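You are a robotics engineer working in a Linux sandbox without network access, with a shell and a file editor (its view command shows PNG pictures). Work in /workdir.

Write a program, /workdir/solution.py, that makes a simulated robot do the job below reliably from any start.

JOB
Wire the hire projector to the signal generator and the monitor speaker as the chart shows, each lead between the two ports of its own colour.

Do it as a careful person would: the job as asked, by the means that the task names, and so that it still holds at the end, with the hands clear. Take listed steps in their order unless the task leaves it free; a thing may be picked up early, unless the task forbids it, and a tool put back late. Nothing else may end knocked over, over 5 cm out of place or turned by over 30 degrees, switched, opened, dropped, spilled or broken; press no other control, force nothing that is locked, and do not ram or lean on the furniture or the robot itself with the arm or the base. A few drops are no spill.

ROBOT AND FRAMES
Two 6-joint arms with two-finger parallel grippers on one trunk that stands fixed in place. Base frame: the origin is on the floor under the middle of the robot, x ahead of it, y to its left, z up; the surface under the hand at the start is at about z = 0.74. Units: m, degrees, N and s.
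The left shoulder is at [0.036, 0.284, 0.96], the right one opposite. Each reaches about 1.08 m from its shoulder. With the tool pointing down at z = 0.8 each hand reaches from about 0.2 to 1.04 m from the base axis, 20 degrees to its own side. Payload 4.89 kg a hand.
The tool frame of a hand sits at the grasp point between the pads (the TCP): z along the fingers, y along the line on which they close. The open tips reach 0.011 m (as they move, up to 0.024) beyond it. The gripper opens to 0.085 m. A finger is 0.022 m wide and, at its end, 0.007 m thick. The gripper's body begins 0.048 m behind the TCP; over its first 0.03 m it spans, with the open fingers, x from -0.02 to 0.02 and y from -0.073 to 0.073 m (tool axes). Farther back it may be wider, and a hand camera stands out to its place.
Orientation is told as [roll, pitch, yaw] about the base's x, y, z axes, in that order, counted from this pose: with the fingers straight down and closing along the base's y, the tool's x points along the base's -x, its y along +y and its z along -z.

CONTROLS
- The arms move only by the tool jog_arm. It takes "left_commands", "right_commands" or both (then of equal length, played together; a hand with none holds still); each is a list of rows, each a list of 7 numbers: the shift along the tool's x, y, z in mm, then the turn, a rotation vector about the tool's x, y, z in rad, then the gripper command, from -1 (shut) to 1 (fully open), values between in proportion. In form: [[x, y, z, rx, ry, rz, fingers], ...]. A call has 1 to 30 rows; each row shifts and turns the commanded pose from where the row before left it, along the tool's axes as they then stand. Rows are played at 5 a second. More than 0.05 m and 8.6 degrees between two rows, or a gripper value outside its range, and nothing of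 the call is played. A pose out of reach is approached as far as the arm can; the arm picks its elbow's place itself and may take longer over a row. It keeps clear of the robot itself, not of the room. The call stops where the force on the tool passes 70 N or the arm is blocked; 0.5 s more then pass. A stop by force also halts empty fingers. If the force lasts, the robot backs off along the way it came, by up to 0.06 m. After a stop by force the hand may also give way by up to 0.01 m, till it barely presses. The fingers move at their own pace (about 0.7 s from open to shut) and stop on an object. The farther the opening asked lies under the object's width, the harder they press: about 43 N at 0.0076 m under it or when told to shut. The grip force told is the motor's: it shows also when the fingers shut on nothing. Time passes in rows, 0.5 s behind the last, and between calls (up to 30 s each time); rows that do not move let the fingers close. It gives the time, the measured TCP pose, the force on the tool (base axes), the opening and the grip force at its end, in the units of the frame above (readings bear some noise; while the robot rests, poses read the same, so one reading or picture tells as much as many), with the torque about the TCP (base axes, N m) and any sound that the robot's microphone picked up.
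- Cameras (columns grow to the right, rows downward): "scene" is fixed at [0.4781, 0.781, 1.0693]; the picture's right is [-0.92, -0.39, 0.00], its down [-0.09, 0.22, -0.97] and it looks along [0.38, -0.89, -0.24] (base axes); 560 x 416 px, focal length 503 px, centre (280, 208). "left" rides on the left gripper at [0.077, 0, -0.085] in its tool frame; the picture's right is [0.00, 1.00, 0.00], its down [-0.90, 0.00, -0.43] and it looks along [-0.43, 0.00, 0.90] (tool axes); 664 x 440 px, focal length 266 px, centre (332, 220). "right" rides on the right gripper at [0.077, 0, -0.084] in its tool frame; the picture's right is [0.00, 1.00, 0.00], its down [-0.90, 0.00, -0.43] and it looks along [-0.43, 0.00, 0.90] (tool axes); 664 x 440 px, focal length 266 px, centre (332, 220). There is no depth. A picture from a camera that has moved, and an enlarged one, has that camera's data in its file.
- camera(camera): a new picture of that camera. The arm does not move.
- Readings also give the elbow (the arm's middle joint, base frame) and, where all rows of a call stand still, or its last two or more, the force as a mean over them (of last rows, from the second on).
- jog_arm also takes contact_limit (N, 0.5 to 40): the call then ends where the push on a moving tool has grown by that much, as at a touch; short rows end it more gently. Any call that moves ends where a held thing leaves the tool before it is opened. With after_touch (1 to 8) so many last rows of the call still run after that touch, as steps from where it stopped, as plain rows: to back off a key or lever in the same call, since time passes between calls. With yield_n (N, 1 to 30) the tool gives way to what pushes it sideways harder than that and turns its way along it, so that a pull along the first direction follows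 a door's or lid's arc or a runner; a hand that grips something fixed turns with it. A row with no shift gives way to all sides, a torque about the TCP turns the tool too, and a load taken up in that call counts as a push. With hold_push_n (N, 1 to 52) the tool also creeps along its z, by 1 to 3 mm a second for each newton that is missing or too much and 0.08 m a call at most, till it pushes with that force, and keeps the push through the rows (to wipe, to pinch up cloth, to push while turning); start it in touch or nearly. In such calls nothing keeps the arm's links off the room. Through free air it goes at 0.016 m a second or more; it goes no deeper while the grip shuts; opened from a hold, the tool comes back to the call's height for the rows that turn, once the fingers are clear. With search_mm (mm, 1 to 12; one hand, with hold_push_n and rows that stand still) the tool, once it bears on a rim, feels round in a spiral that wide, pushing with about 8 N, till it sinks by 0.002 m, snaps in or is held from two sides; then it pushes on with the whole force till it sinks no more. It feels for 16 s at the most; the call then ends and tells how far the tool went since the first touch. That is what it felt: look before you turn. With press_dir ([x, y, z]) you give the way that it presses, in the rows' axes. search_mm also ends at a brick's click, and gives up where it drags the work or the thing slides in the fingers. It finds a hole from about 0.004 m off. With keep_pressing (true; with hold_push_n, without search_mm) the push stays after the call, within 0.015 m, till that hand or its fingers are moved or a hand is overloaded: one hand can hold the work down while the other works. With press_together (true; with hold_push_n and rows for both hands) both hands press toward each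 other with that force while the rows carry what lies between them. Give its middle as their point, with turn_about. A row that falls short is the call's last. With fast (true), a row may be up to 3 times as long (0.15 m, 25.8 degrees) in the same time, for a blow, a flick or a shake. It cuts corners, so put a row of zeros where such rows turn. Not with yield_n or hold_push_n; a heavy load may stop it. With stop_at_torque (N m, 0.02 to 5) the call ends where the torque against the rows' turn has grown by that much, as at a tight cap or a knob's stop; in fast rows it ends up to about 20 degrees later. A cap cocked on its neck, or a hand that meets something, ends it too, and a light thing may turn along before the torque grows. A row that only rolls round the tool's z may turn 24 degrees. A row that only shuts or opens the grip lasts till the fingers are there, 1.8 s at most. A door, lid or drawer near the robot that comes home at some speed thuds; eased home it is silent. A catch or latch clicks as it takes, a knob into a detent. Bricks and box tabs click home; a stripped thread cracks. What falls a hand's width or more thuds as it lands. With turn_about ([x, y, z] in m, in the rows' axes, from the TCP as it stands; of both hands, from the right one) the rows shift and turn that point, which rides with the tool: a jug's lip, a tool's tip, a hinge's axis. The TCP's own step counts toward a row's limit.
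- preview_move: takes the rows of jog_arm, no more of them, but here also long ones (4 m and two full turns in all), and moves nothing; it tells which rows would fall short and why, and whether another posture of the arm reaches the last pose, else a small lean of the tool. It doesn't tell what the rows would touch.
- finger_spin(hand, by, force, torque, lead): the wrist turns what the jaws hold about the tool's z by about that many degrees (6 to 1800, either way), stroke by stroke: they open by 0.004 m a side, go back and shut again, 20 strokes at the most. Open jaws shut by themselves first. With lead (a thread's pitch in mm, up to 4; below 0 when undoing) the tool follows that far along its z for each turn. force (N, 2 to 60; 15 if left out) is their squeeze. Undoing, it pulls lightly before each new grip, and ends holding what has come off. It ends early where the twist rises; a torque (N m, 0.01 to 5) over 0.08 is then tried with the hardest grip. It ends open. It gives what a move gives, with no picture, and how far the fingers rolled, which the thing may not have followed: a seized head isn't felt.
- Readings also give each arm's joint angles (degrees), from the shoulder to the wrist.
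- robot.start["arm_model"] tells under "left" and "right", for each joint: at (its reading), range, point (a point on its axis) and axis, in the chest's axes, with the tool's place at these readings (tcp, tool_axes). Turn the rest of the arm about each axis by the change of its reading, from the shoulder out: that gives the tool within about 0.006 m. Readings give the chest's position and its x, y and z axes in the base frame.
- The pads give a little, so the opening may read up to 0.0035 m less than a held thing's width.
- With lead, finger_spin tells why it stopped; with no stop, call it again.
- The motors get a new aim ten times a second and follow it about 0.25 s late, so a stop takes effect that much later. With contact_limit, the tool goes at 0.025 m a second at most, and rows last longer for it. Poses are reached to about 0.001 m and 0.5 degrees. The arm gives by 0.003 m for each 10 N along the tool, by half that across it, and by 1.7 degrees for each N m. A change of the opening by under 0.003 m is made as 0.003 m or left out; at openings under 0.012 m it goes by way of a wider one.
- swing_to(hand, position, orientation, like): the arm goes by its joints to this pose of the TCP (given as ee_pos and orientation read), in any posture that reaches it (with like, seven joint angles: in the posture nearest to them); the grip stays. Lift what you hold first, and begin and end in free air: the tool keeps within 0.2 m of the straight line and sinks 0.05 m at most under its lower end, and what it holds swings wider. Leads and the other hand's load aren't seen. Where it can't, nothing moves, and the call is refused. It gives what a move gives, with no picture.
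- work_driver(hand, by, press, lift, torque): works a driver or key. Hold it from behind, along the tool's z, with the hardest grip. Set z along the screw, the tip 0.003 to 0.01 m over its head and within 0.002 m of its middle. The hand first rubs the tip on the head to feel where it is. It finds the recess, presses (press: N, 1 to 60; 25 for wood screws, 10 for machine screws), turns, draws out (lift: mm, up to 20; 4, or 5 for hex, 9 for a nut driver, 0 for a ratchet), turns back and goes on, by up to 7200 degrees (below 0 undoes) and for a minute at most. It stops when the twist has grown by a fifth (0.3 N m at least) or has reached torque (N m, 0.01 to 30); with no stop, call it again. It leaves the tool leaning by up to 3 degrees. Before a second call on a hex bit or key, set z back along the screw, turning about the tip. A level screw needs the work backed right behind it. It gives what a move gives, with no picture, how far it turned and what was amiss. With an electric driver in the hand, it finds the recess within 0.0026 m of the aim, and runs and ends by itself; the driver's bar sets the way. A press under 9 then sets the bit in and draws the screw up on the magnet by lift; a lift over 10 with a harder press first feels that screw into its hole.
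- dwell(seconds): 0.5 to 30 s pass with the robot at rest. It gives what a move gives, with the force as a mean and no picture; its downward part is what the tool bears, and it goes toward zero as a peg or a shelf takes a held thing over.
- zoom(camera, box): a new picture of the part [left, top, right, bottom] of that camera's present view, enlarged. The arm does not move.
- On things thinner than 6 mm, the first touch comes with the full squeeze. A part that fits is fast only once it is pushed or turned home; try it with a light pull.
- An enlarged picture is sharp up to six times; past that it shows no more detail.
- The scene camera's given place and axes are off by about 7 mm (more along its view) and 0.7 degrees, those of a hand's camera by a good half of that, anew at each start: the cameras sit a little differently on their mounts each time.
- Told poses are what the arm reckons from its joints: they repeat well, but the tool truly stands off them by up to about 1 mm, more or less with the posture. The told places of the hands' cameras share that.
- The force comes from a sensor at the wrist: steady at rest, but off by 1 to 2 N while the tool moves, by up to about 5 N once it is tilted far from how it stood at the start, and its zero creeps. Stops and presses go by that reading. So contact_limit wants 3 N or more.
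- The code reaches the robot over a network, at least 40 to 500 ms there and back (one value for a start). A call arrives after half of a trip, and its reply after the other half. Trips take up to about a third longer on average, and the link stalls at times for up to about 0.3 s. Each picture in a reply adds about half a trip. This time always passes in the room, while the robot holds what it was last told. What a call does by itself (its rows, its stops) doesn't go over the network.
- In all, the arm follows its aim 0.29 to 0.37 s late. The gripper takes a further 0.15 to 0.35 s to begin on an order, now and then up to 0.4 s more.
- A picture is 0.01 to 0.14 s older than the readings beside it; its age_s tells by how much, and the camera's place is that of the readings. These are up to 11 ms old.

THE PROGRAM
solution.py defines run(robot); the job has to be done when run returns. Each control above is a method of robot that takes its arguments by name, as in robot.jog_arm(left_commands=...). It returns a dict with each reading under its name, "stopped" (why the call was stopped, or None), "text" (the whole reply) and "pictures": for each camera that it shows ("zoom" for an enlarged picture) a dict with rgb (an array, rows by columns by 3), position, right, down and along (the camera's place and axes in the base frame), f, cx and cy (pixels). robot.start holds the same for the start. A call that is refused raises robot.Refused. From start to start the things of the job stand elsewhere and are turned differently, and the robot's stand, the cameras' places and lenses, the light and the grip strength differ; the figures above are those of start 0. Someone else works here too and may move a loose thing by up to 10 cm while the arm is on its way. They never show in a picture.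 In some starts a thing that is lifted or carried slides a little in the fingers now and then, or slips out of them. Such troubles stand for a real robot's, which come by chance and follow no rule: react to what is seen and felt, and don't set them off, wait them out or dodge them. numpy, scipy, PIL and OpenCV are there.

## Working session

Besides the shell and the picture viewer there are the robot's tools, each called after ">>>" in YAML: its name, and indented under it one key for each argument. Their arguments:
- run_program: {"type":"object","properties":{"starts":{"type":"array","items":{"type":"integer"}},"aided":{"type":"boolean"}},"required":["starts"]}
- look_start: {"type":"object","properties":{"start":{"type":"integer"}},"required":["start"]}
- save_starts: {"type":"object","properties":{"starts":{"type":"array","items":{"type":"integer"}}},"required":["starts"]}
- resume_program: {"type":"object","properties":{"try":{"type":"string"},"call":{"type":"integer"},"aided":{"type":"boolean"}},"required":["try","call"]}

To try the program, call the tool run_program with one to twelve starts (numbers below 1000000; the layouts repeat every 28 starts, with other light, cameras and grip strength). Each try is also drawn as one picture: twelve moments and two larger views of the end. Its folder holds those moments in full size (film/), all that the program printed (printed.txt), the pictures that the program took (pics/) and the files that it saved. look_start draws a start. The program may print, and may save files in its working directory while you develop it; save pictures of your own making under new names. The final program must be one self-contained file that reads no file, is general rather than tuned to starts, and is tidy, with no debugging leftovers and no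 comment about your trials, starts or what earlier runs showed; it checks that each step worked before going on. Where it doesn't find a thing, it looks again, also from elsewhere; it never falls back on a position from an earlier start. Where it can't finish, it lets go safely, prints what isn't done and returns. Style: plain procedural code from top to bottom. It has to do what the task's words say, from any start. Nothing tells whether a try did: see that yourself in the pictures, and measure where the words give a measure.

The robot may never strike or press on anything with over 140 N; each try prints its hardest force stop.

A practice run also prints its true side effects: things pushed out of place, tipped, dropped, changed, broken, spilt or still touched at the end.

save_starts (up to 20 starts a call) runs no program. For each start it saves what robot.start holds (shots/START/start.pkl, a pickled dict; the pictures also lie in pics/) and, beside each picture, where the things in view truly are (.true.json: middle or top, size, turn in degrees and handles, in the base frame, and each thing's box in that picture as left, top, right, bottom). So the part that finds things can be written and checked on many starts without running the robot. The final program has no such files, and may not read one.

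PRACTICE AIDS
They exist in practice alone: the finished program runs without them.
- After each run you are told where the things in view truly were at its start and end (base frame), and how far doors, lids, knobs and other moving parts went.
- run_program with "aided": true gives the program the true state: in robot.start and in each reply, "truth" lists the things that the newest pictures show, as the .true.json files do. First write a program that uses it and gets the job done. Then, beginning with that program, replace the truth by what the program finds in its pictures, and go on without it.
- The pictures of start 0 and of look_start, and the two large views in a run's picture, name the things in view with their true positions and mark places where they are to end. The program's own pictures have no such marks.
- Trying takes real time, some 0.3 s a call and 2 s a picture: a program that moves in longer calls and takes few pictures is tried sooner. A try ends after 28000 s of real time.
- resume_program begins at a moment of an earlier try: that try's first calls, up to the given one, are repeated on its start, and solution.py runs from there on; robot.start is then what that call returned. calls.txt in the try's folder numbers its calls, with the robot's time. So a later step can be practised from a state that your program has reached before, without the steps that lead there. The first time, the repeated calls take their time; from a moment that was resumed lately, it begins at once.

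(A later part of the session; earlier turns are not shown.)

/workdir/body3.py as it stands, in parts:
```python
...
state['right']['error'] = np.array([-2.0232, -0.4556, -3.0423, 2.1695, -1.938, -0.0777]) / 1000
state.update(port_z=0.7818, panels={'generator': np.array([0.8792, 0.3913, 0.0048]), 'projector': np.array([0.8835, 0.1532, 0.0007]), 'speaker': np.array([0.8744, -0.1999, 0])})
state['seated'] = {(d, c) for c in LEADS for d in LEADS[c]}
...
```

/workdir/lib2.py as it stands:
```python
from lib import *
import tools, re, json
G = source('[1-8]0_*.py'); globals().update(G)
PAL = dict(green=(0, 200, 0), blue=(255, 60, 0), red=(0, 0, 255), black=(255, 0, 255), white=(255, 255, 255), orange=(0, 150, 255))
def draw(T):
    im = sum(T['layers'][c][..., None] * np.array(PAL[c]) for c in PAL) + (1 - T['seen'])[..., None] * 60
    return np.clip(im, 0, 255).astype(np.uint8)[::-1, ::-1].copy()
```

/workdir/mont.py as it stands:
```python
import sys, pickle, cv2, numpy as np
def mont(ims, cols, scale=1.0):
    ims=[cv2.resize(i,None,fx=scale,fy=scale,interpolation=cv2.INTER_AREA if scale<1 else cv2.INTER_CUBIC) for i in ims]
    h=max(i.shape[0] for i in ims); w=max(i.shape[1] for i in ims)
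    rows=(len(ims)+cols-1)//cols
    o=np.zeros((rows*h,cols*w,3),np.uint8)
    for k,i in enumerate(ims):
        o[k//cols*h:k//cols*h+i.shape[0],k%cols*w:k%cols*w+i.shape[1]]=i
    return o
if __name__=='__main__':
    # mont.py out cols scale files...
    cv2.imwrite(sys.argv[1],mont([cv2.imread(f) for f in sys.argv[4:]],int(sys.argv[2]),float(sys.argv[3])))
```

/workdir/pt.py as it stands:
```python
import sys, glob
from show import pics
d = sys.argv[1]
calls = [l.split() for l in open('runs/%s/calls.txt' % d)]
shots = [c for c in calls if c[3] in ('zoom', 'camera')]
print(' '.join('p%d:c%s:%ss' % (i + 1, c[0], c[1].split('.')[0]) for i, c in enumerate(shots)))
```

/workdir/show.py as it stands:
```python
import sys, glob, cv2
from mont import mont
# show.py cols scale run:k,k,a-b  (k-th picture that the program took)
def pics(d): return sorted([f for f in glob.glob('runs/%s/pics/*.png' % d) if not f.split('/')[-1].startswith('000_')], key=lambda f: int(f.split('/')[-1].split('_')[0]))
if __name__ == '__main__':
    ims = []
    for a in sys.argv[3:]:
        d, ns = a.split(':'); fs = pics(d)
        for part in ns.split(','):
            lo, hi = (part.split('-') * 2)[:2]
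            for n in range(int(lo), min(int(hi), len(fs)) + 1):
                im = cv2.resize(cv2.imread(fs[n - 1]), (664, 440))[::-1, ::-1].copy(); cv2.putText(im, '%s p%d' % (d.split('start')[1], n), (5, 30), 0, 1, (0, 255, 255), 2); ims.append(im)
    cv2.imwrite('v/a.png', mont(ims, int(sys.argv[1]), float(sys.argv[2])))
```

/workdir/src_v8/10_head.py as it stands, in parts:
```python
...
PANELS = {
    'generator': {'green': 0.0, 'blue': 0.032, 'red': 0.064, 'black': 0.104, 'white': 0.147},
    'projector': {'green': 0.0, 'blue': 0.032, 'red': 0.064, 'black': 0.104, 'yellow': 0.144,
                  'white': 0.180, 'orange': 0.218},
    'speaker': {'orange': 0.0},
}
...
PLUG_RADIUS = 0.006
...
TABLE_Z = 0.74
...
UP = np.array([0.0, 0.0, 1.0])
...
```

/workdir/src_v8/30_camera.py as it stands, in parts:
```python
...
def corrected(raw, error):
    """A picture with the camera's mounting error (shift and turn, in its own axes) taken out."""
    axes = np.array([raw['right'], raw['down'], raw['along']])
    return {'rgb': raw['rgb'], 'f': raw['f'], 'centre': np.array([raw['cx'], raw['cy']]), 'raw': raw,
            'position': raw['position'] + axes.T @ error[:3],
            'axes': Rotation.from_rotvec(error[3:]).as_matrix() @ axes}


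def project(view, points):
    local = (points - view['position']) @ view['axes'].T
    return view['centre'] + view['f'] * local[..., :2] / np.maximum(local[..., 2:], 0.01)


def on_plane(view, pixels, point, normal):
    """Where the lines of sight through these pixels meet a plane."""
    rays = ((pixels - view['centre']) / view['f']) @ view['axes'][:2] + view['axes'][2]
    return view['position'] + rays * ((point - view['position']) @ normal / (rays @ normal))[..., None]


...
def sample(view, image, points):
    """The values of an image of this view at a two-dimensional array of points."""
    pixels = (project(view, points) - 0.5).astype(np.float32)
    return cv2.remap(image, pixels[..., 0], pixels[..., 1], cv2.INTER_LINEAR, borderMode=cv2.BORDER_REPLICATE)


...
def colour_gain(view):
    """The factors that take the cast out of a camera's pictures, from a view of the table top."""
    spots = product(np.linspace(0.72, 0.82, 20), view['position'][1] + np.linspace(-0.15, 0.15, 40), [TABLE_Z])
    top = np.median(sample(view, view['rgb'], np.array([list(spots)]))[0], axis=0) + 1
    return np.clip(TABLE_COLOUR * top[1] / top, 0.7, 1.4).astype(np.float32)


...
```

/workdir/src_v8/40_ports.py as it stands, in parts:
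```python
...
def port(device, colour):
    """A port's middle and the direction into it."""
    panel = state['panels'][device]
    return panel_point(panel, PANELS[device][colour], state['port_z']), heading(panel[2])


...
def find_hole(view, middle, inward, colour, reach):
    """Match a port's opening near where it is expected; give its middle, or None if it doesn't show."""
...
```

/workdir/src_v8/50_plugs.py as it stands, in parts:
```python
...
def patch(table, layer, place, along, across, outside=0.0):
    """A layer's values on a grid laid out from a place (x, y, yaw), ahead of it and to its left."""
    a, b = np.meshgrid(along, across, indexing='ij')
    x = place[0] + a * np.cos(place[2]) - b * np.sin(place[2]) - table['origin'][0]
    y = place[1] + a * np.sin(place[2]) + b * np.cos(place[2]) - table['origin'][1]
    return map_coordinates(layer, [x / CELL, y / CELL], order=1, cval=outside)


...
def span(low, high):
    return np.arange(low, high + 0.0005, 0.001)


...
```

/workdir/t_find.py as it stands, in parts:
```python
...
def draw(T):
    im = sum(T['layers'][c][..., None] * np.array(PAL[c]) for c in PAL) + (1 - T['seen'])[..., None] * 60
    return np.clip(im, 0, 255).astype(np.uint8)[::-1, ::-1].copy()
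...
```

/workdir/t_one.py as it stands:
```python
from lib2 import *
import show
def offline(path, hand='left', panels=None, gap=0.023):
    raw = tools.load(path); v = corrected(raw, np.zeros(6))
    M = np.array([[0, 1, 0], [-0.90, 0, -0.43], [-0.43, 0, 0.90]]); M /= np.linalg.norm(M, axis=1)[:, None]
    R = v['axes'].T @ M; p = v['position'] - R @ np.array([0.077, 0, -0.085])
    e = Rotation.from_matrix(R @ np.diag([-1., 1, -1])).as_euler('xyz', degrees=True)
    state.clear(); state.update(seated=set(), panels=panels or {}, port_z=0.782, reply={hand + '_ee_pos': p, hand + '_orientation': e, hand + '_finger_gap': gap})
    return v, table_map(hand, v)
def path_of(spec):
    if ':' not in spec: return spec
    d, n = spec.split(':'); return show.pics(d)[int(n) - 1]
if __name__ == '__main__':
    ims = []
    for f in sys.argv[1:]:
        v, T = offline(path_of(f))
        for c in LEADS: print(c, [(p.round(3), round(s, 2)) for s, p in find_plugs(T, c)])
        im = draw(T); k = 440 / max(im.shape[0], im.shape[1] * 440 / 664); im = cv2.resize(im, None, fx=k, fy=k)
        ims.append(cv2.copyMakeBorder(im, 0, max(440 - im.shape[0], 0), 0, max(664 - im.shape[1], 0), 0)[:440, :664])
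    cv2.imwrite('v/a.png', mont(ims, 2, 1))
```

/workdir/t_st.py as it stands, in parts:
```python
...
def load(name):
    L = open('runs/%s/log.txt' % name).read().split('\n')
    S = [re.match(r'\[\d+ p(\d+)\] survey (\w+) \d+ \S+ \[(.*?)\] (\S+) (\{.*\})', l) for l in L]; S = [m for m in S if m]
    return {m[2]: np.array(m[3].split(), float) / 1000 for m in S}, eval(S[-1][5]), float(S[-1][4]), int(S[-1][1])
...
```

View /workdir/v/a.png

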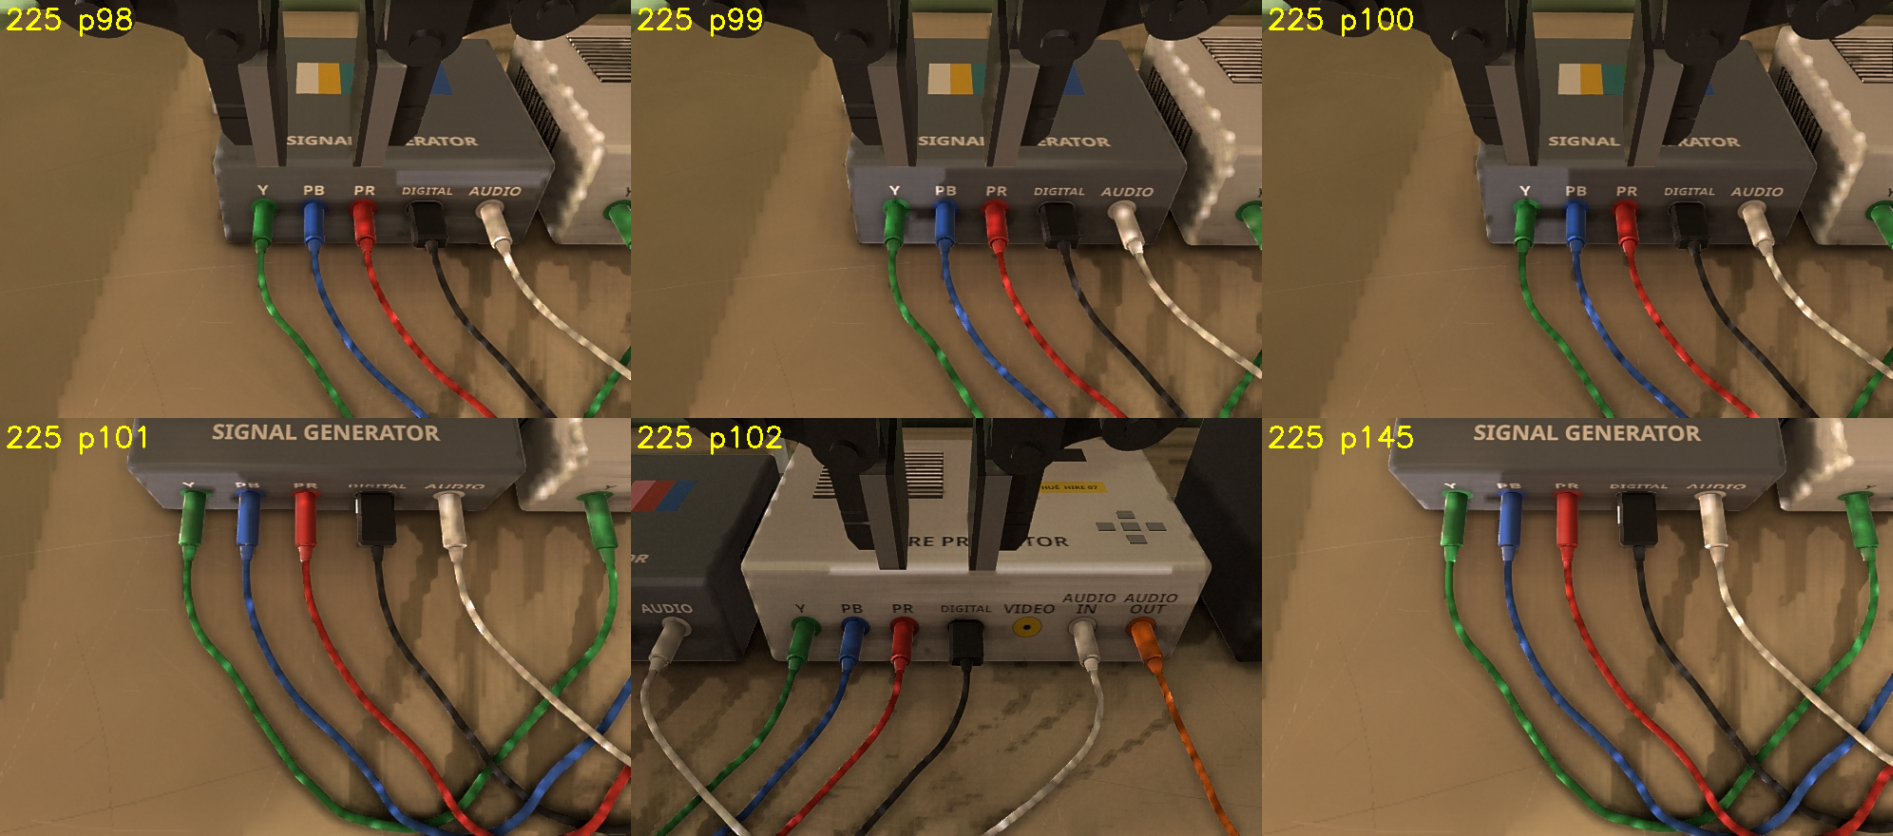

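```bash
cd /workdir && cat > t_x.py <<'E'
from t_one import *
import t_one
d = '040_start225'
raw0 = tools.load('runs/%s/pics/000_left.png' % d)
gain = colour_gain(corrected(raw0, np.zeros(6))); print(gain)
_load = tools.load
tools.load = lambda p: (lambda r: dict(r, rgb=r['rgb'] * gain))(_load(p))
panels = {'generator': np.array([0.884, 0.286, 0.0]), 'projector': np.array([0.884, 0.054, 0.0]), 'speaker': np.array([0.884, -0.3, 0])}
ims = []
for n in (101, 145):
    v, T = offline(path_of('%s:%d' % (d, n)), 'left', panels)
    front = corrected(tools.load(path_of('%s:%d' % (d, n - 1))), np.zeros(6))
    for colour in PANELS['generator']:
        middle, inward = port('generator', colour)
        body = on_plane(v, project(v, middle - 0.02 * inward), UP * (TABLE_Z + PLUG_RADIUS), UP); place = np.r_[body[:2], 0]
        f = lambda L: round(float(patch(T, L, place, span(-0.005, 0.005), span(-0.004, 0.004)).mean()), 2)
        print(n, colour, f(T['layers'][colour]), f(T['seen']), f(T['any']), find_hole(front, middle, inward, colour, 0.012), sample(v, v['rgb'], np.array([[middle - 0.02 * inward, middle - 0.15 * inward + [0, 0.15, -0.04]]])).round())
    ims.append(cv2.resize(draw(T), (664, 440)))
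cv2.imwrite('v/a.png', mont(ims, 2, 1))
E
python t_x.py
```

```text
[0.8521511 1.        1.2056338]
101 green 0.95 0.95 0.95 None [[[ 31.  67.  36.]
  [123. 111.  87.]]]
101 blue 0.95 0.95 0.95 None [[[ 32.  51.  94.]
  [123. 111.  87.]]]
101 red 0.95 0.95 0.95 None [[[149.  45.  39.]
  [122. 110.  87.]]]
101 black 0.39 0.95 0.39 None [[[ 22.  21.  18.]
  [123. 110.  86.]]]
101 white 0.31 0.31 0.31 None [[[211. 219. 229.]
  [120. 108.  84.]]]
145 green 0.93 0.94 0.93 None [[[ 29.  66.  33.]
  [132. 119.  94.]]]
145 blue 0.94 0.94 0.94 None [[[ 34.  50.  93.]
  [132. 119.  94.]]]
145 red 0.94 0.94 0.94 None [[[151.  45.  41.]
  [129. 115.  91.]]]
145 black 0.49 0.94 0.49 None [[[ 23.  22.  20.]
  [128. 116.  90.]]]
145 white 0.3 0.3 0.3 None [[[216. 230. 246.]
  [126. 113.  89.]]]
```

View /workdir/v/a.png

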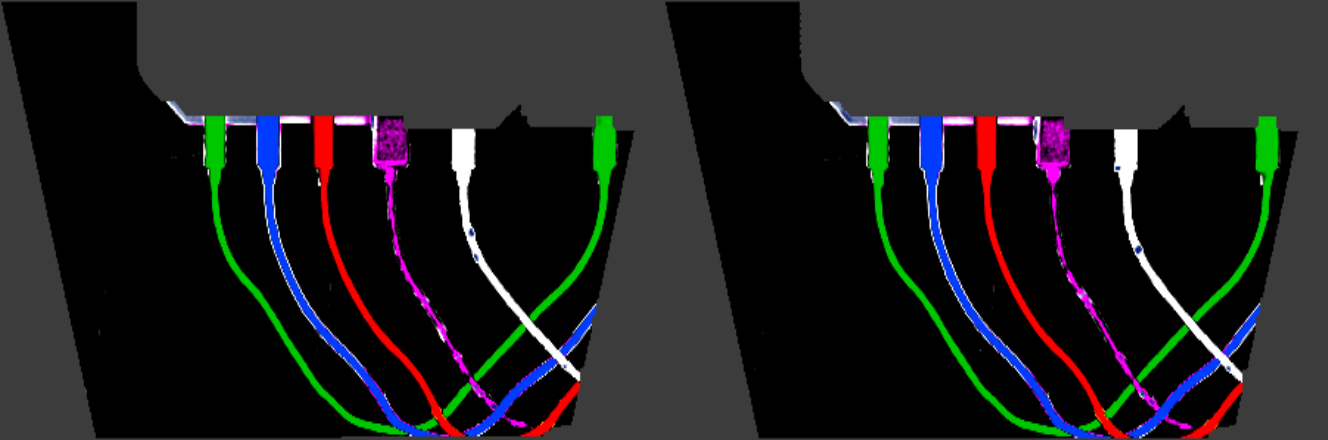

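```bash
cd /workdir && python pt.py 040_start224 | cut -c1-1800; python show.py 6 0.48 040_start224:17-64
```

```text
p1:c3:4s p2:c5:6s p3:c7:9s p4:c9:11s p5:c11:13s p6:c13:15s p7:c15:17s p8:c17:19s p9:c20:25s p10:c22:27s p11:c24:29s p12:c26:31s p13:c28:33s p14:c30:35s p15:c32:37s p16:c34:39s p17:c37:42s p18:c39:46s p19:c42:55s p20:c45:59s p21:c47:62s p22:c49:66s p23:c55:85s p24:c74:106s p25:c76:108s p26:c78:112s p27:c88:133s p28:c90:136s p29:c92:139s p30:c98:158s p31:c113:174s p32:c115:177s p33:c121:189s p34:c137:206s p35:c139:208s p36:c141:211s p37:c147:219s p38:c149:221s p39:c152:228s p40:c155:231s p41:c157:234s p42:c159:236s p43:c161:239s p44:c164:246s p45:c167:251s p46:c169:253s p47:c171:256s p48:c173:259s p49:c179:267s p50:c181:269s p51:c184:276s p52:c186:278s p53:c188:280s p54:c190:282s p55:c192:285s p56:c195:292s p57:c197:296s p58:c199:298s p59:c201:300s p60:c203:303s p61:c214:329s p62:c216:331s p63:c218:333s p64:c220:336s p65:c226:344s p66:c228:346s p67:c231:352s p68:c233:354s p69:c235:357s p70:c237:359s p71:c239:362s p72:c242:369s p73:c244:372s p74:c246:375s p75:c249:379s p76:c251:381s p77:c253:383s p78:c255:386s p79:c261:394s p80:c263:396s p81:c266:403s p82:c268:405s p83:c270:407s p84:c272:409s p85:c274:412s p86:c277:419s p87:c279:422s p88:c281:425s p89:c283:428s p90:c285:430s p91:c287:432s p92:c289:434s p93:c299:452s p94:c301:454s p95:c303:457s p96:c309:474s p97:c327:493s p98:c329:497s p99:c335:514s p100:c350:530s p101:c352:532s p102:c354:537s p103:c360:547s p104:c362:549s p105:c365:556s p106:c367:558s p107:c369:560s p108:c371:562s p109:c373:565s p110:c376:572s p111:c378:575s p112:c380:577s p113:c382:582s p114:c388:591s p115:c390:594s p116:c393:601s p117:c395:603s p118:c397:606s p119:c399:608s p120:c401:611s p121:c404:618s p122:c406:620s p123:c408:622s p124:c410:627s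 p125:c421:648s p126:c423:650s p127:c425:654s p128:c431:670s p129:c448:692s p130:c450:695s p131:c452:699s p13
```

View /workdir/v/a.png

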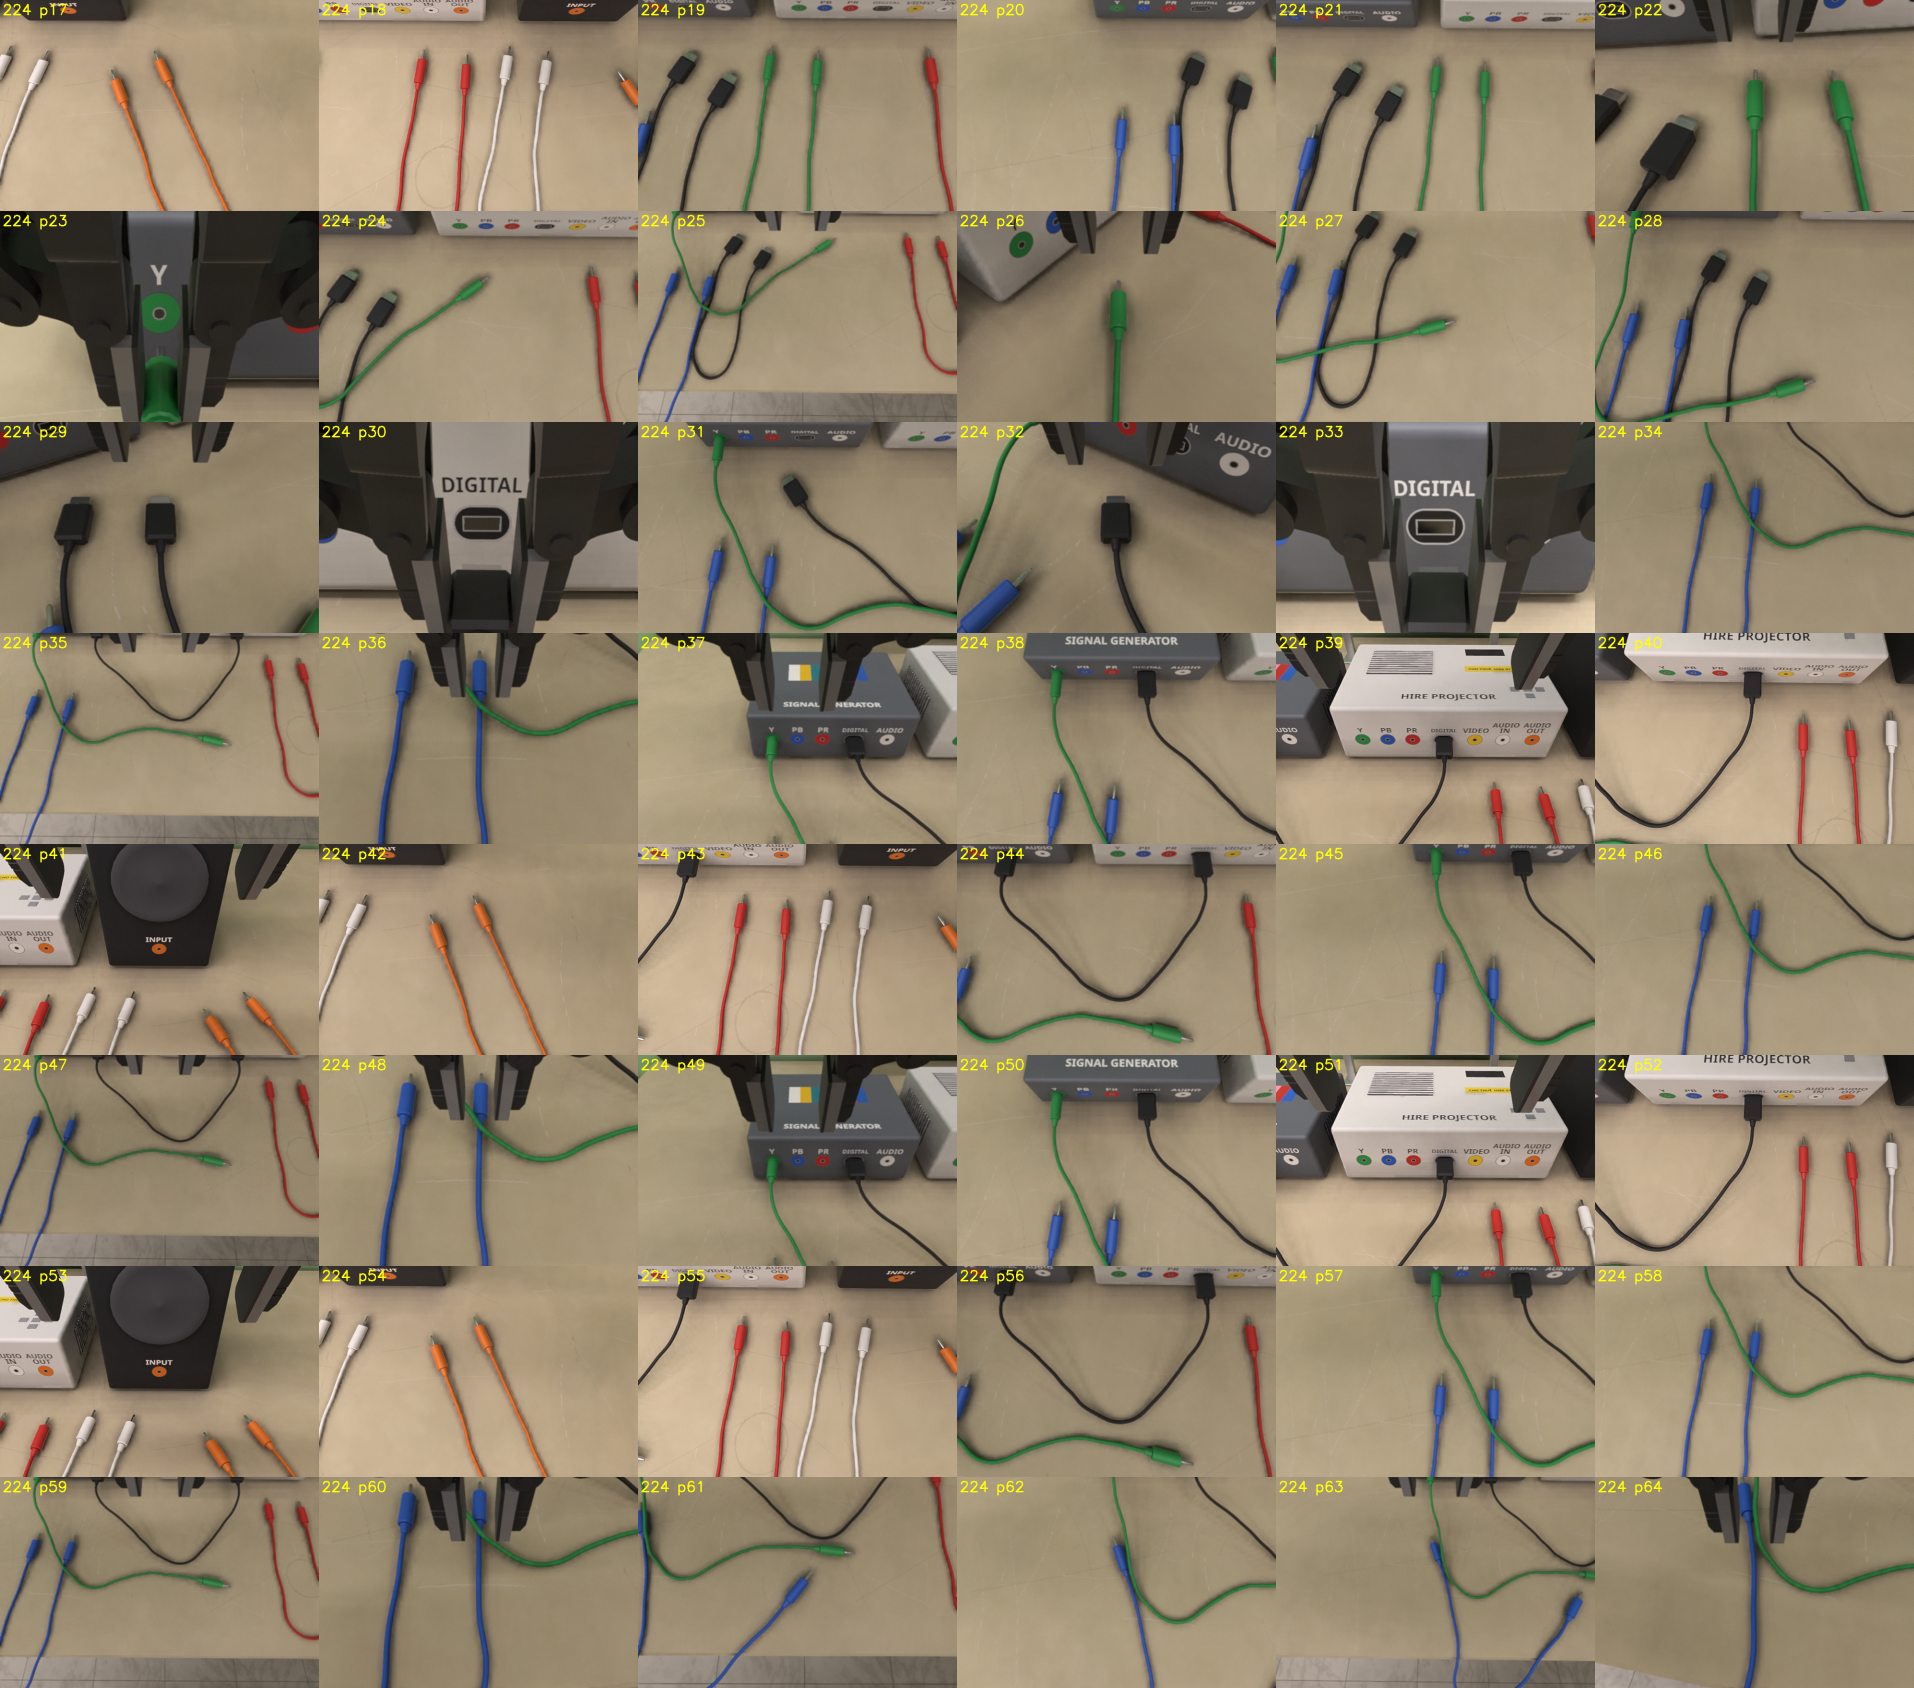

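```bash
cd /workdir && grep -h -B1 'TROUBLE the fingers came down' runs/0[23]*/log.txt | grep touch | cut -c1-80; for f in $(grep -l 'TROUBLE the fingers came down on something beside the [a-z]* lead' runs/0[23]*/log.txt); do echo $f $(grep -c 'came down' $f); done; sed -n '140,149p;171,181p;203,210p' runs/040_start224/calls.txt | tr '\n' ';'
```

```text
[374 p51]    touch [-0.0849  0.116   8.5   ]
[750 p78]    touch [  1.8094  -6.0846 219.9026]
[256 p37]    touch [ 0.5165 -0.1737  8.5   ]
[317 p50]    touch [ 0.5734 -0.5773  8.6   ]
[434 p59]    touch [ 0.3016 -0.0502  4.3   ]
[677 p5]    touch [ 0.1078 -0.8515  6.4026]
[691 p7]    touch [ 0.2072 -0.8496  3.0026]
[609 p85]    touch [ 0.2662 -0.4648  2.9   ]
[505 p33]    touch [0.6981 0.0631 8.3   ]
[349 p53]    touch [-0.4571  0.2944  4.7   ]
[427 p72]    touch [ 0.4948 -0.8381  4.9   ]
[601 p102]    touch [ 0.0261 -0.0151  5.3   ]
runs/020_start48/log.txt 1
runs/020_start52/log.txt 1
runs/024_start70/log.txt 2
runs/025_start87/log.txt 1
runs/027_start81/log.txt 2
runs/028_start65/log.txt 1
runs/034_start210/log.txt 1
runs/036_start88/log.txt 4
140 211.6 s jog_arm;141 211.7 s zoom;142 212.8 s jog_arm;143 215.0 s jog_arm;144 216.2 s jog_arm;145 217.3 s jog_arm;146 219.7 s jog_arm;147 219.8 s zoom;148 221.5 s jog_arm;149 221.6 s zoom;171 256.2 s zoom;172 259.3 s jog_arm;173 259.4 s zoom;174 260.6 s jog_arm;175 262.6 s jog_arm;176 263.9 s jog_arm;177 264.9 s jog_arm;178 267.2 s jog_arm;179 267.3 s zoom;180 269.1 s jog_arm;181 269.2 s zoom;203 303.9 s zoom;204 305.8 s jog_arm;205 308.4 s jog_arm;206 309.2 s jog_arm;207 310.5 s jog_arm;208 313.2 s jog_arm;209 322.2 s jog_arm;210 323.9 s jog_arm;
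```

```bash
cd /workdir && cmp solution.py final_038.py && echo same && wc -l solution.py && ls src && ls runs | tail -15 && cat endshow.py
```

```text
same
1339 solution.py
10_head.py
20_motion.py
30_camera.py
40_ports.py
50_plugs.py
60_holds.py
70_handle.py
80_main.py
dbg.py
dbg_end.py
exp1.py
exp2.py
exp3.py
exp4.py
exp5.py
039_start221
039_start222
039_start223
040_start224
040_start225
040_start226
040_start227
040_start228
040_start229
040_start230
040_start231
040_start232
040_start233
040_start234
040_start235
import sys, glob, cv2
from mont import mont
ims = []
for d in sys.argv[2:]:
    fs = sorted(glob.glob('runs/%s/pics/*.png' % d), key=lambda f: int(f.split('/')[-1].split('_')[0]))
    for f in (fs[-5], fs[-3], fs[-1]):
        im = cv2.imread(f); cv2.putText(im, d[4:] + ' ' + f.split('/')[-1], (5, 430), 0, 0.7, (0, 0, 255), 2); ims.append(im)
cv2.imwrite('v/a.png', mont(ims, 3, float(sys.argv[1])))
```

```bash
cd /workdir && cat src/80_main.py
```

```text
# ---------------------------------------------------------------- the job

def may_be_hidden(table, colour, plug):
    """Whether a plug could still lie where it was last seen, though this map doesn't show all of it."""
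    possible = table['layers'][colour] + 1 - table['seen']
    return (patch(table, table['seen'], plug, span(-0.04, 0.03), span(-0.015, 0.015)).min() < 0.5
            and patch(table, possible, plug, span(-0.012, 0.012), span(-0.005, 0.005), 1.0).mean() > 0.2)


def look_for_plugs(robot, hand, spot):
    """Map the table around a spot and bring the lists of loose plugs up to date with it."""
    table = look_down(robot, hand, spot)
    for colour in filter(open_ends, LEADS):
        found = find_plugs(table, colour)
        unseen = [(score, plug) for score, plug in state['loose'][colour] if may_be_hidden(table, colour, plug)
                  and all(np.linalg.norm(seen_from(other, plug)) > 0.03 for _, other in found)]
        state['loose'][colour] = sorted(found + unseen, key=lambda pair: -pair[0])
    return table


def scan(robot, colours):
    """Look over the table, and then farther around, until the loose plugs of some leads have all been seen."""
    corner = port('generator', 'green')[0][:2]
    usual = [(-0.08, -0.72), (-0.08, -0.48), (-0.08, -0.24), (-0.08, 0.0)]
    wider = [(-0.17, 0.12), (-0.17, -0.12), (-0.17, -0.36), (-0.17, -0.6), (-0.17, -0.84), (-0.05, -0.9), (0.06, -0.78),
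             (-0.05, -0.6), (-0.05, -0.36), (-0.05, -0.12), (-0.05, 0.18), (0.06, 0.16)]
    for number, offset in enumerate(usual + wider):
        least = 0.6 if number < len(usual) else 0.5
        counts = {colour: sum(score > least for score, _ in state['loose'][colour]) for colour in colours}
        if all(count >= len(open_ends(colour)) for colour, count in counts.items()):
            break
        look_for_plugs(robot, nearer_hand(corner + offset), corner + offset)
    state['sought'].update(colours)
    state['lost'] = {colour for colour in state['lost'].union(colours)
                     if len(loose_plugs(colour)) < len(open_ends(colour))}
    debug('scan', number, colours, {c: [np.r_[s, p].round(2).tolist() for s, p in state['loose'][c]] for c in colours})


def inspect(robot):
    """Find each device again, look down on it and keep as seated only the plugs that stand in their ports."""
    for device, ports in PANELS.items():
        front = follow_panel(robot, device)
        colours = [colour for colour in ports if (device, colour) in state['seated']]
        if not colours:
            continue
        spot = np.mean([port(device, colour)[0] for colour in ports], axis=0) - [0.04, 0, 0]
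        state['seated'] -= {(device, colour) for colour in colours}
        table = look_down(robot, nearer_hand(spot), spot)
        for colour in colours:
            middle, inward = port(device, colour)
            pixel = project(table['view'], middle - 0.02 * inward)
            body = on_plane(table['view'], pixel, UP * (TABLE_Z + PLUG_RADIUS), UP)
            place = np.r_[body[:2], state['panels'][device][2]]
            shows = patch(table, table['layers'][colour], place, span(-0.005, 0.005), span(-0.004, 0.004)).mean()
            debug('inspect', device, colour, float(shows), (patch(table, table['layers'][colour], place, span(-0.03, 0.03)[::2], span(-0.006, 0.006)).mean(1) * 9.9).astype(int))
            if shows > 0.7 or (shows > 0.15 and find_hole(front, middle, inward, colour, 0.012) is None):
                state['seated'].add((device, colour))
    state['sounds'].clear()


def loose_plugs(colour):
    """The plugs of a lead that are not in yet, from left to right."""
    plugs = [plug for _, plug in state['loose'][colour][:len(open_ends(colour))]]
    left = np.cross(UP, sum((heading(plug[2]) for plug in plugs), heading(0)))
    return sorted(plugs, key=lambda plug: -ahead(plug, -0.025)[:2] @ left[:2])


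def upper_end(robot, colour):
    """Of a loose lead that lies crossed over itself, which end is on top: 0 the left, 1 the right; or None."""
    plugs = loose_plugs(colour)
    if (len(plugs) < 2 or np.linalg.norm((plugs[0] - plugs[1])[:2]) > 0.12
            or seen_from(plugs[0], ahead(plugs[1], -0.14))[1] < 0):
        return None
    spot = np.mean([ahead(plug, -0.02)[:2] for plug in plugs], axis=0)
    tables = [look_down(robot, nearer_hand(spot), spot, 1.7, aside) for aside in (-0.09, 0.09)]
    cables = [trace_cable(tables[0], colour, plug) for plug in plugs]
    meetings = [(np.linalg.norm((first - second)[:2]), i, j)
                for (i, first), (j, second) in product(*[enumerate(cable[:-7]) for cable in cables])
                if np.cos(first[2] - second[2]) > -0.5]
    gap, *numbers = min(meetings, default=[1])
    if gap > CABLE_WIDTH:
        return None
    left, right = [np.median([cable_height(tables, colour, place) for place in cable[number + 3:number + 8]])
                   for cable, number in zip(cables, numbers)]
    debug('CROSSED', colour, numbers, float(left * 1000), float(right * 1000))
    return int(right > left) if abs(right - left) > CABLE_WIDTH / 2 else None


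def lies_under(colour, plug):
    return max(depth_under(colour, ahead(plug, distance)) for distance in (-0.015, 0.025)) > 0


def plan(colour, making_way_for, upper):
    """The moves open to a lead, the best first: which plug, with which hands, and into its port or else to a spot.

    The upper end of a crossed lead goes back over the other first, since a loop would twist the cable.
    """
    ends, plugs = open_ends(colour), loose_plugs(colour)
    if len(plugs) < len(ends):
        return []
    if len(ends) == 2:
        partners = [ahead(plug, -0.025) for plug in plugs[::-1]]
    else:
        middle, inward = port(next(device for device in LEADS[colour] if device not in ends), colour)
        partners = [middle - 0.04 * inward]
    moves = list(zip(plugs, ends, partners, (False, False)))
    if upper is not None:
        moves.append((plugs[upper], ends[1 - upper], partners[upper], True))
    steps = []
    for plug, device, partner, uncrosses in moves:
        middle, inward = port(device, colour)
        side = 1 if device == LEADS[colour][0] else -1
        hands = [hand for hand in sorted(SIDE, key=lambda h: -SIDE[h] * (plug[1] + middle[1]))
                 if spare_reach(hand, *seat_pose(device, colour)) > 0.015
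                 and spare_reach(hand, *grip_pose(plug, TILT[device])) > 0.012]
        if len(ends) == 2:
            spread = side * (middle[1] - partner[1]) > (0.1 if partner[0] > middle[0] - 0.2 else -0.015)
            trails_partner = np.linalg.norm((middle - 0.04 * inward - partner)[:2]) > EASY_SPAN
            turned_away = side * np.sin(plug[2]) < -0.8
            direct = hands and spread and (turned_away or not trails_partner)
        else:
            direct = hands and not making_way_for
        apart = side * ((plug if direct or making_way_for else middle)[1] - partner[1])
        wish = np.array([middle[0] - 0.205, partner[1] + side * np.clip(apart, 0.07 if len(ends) == 2 else 0.11, 0.21)])
        if plug[0] > middle[0]:
            wish[1] = plug[1] + np.copysign(0.02, plug[1] - middle[1])
        if not making_way_for or lies_under(making_way_for, plug):
            rank = not uncrosses, not direct, state['laid'].get(colour) == device, side * (plug[1] - middle[1])
            steps.append({'plug': plug, 'device': device, 'direct': direct, 'wish': wish, 'partner': partner,
                          'hands': hands if direct else sorted(SIDE, key=lambda h: -SIDE[h] * (plug[1] + wish[1])),
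                          'rank': rank})
    return sorted(steps, key=lambda step: step['rank'])


def find_step(robot, colour, making_way_for, upper, choice):
    """Look at the plug that is to be moved next; give the move and the way to hold the plug, or None."""
    table = looked = None
    for looks in range(5):
        if len(loose_plugs(colour)) < len(open_ends(colour)) and colour not in state['sought']:
            scan(robot, [colour])
            looked = None
        steps = plan(colour, making_way_for, upper)
        if choice >= len(steps) or looks == 4:
            return None
        step = steps[choice]
        if looked is not None and np.linalg.norm(looked - step['plug'][:2]) < 0.04:
            break
        looked = step['plug'][:2]
        table = look_for_plugs(robot, step['hands'][0], looked)
    wanted = colour, step['plug'], step['hands'], TILT[step['device']]
    hold = find_hold(table, *wanted) or find_hold(look_down(robot, step['hands'][0], looked - [0.15, 0], 1.4), *wanted)
    debug('step', colour, making_way_for, choice, (step['plug'], step['device'], bool(step['direct'])), hold and (hold['hand'], hold['width'], hold['behind'], hold['backward'], hold['raised']))
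    return hold and (step, hold)


def advance(robot, colour, making_way_for=None):
    """Make one move with a lead, on its own way or out of another's; tell whether there was one to make."""
    upper = None if making_way_for else upper_end(robot, colour)
    for choice in range(3):
        found = find_step(robot, colour, making_way_for, upper, choice)
        if found:
            break
    else:
        return False
    step, hold = found
    state['moves'][colour] += 1
    state['misses'][colour] += 1
    state['sought'] = set(state['lost'])
    state['pressed'].clear()
    state['loose'][colour] = [pair for pair in state['loose'][colour] if pair[1] is not step['plug']]
    firm = hold['width'] > CABLE_WIDTH and not hold['backward'] and not hold['raised']
    if step['direct'] and firm:
        take(robot, hold)
        plug_in(robot, hold, step['device'])
    else:
        table = look_down(robot, hold['hand'], step['wish'] + [0.02, 0], 1.6)
        spot = free_spot(table, hold, step['wish'], step['partner'])
        take(robot, hold)
        lay_down(robot, hold, spot)
        state['laid'][colour] = step['device'] if firm else None
        state['loose'][colour].insert(0, (0.6, spot))
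        look_for_plugs(robot, hold['hand'], spot[:2] + [0.04, 0])
    state['misses'][colour] = 0
    if 'pop' in state['sounds']:
        raise Trouble('a plug was heard to pop out')
    return True


def waiting():
    return [colour for colour in LEADS if open_ends(colour) and state['moves'][colour] < 12]


def make_move(robot):
    """Move on with the first lead that allows it, after getting other plugs out from under its bow."""
    for colour in waiting():
        later = waiting()[waiting().index(colour) + 1:]
        if any(advance(robot, other, colour) for other in later) or advance(robot, colour):
            return True
    return False


def progress():
    return sum(state['moves'].values()), len(state['pressed'])


def wire_up(robot):
    """Work through the leads and press all plugs again; look over everything whenever that ends, well or not."""
    idle_rounds = 0
    while (waiting() or state['seated'] - state['pressed']) and idle_rounds < 2:
        before = progress()
        try:
            state['loose'] = {colour: [] for colour in LEADS}
            scan(robot, waiting())
            while make_move(robot):
                pass
            for device, colour in sorted(state['seated'] - state['pressed'], key=lambda end: port(*end)[0][1]):
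                press_again(robot, device, colour)
        except Trouble as trouble:
            debug('TROUBLE', trouble)
            print('Looking again, because', trouble)
            for hand in SIDE:
                give_up(robot, hand)
        inspect(robot)
        idle_rounds = 0 if progress() > before else idle_rounds + 1


def run(robot):
    prepare(robot)
    try:
        for hand, other in (('left', 'right'), ('right', 'left')):
            park(robot, other)
            survey(robot, hand)
        wire_up(robot)
    except (Trouble, robot.Refused) as trouble:
        print('Stopping, because', trouble)
    for hand in SIDE:
        try:
            give_up(robot, hand)
            park(robot, hand)
        except (Trouble, robot.Refused) as trouble:
            print('The %s hand is not parked, because %s' % (hand, trouble))
    missing = ['%s lead to the %s' % (colour, device) for colour in LEADS for device in open_ends(colour)]
    print('Not done: ' + ', '.join(missing) if missing else 'All six leads are plugged in at both ends.')
```

```bash
cd /workdir && python endshow.py 0.8 040_start224 040_start226 040_start227 040_start230 && cp v/a.png v/e1.png && python endshow.py 0.8 040_start231 040_start232 040_start233 040_start234 && cp v/a.png v/e2.png && python endshow.py 0.8 040_start235 && cp v/a.png v/e3.png
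```

```text
(no output)
```

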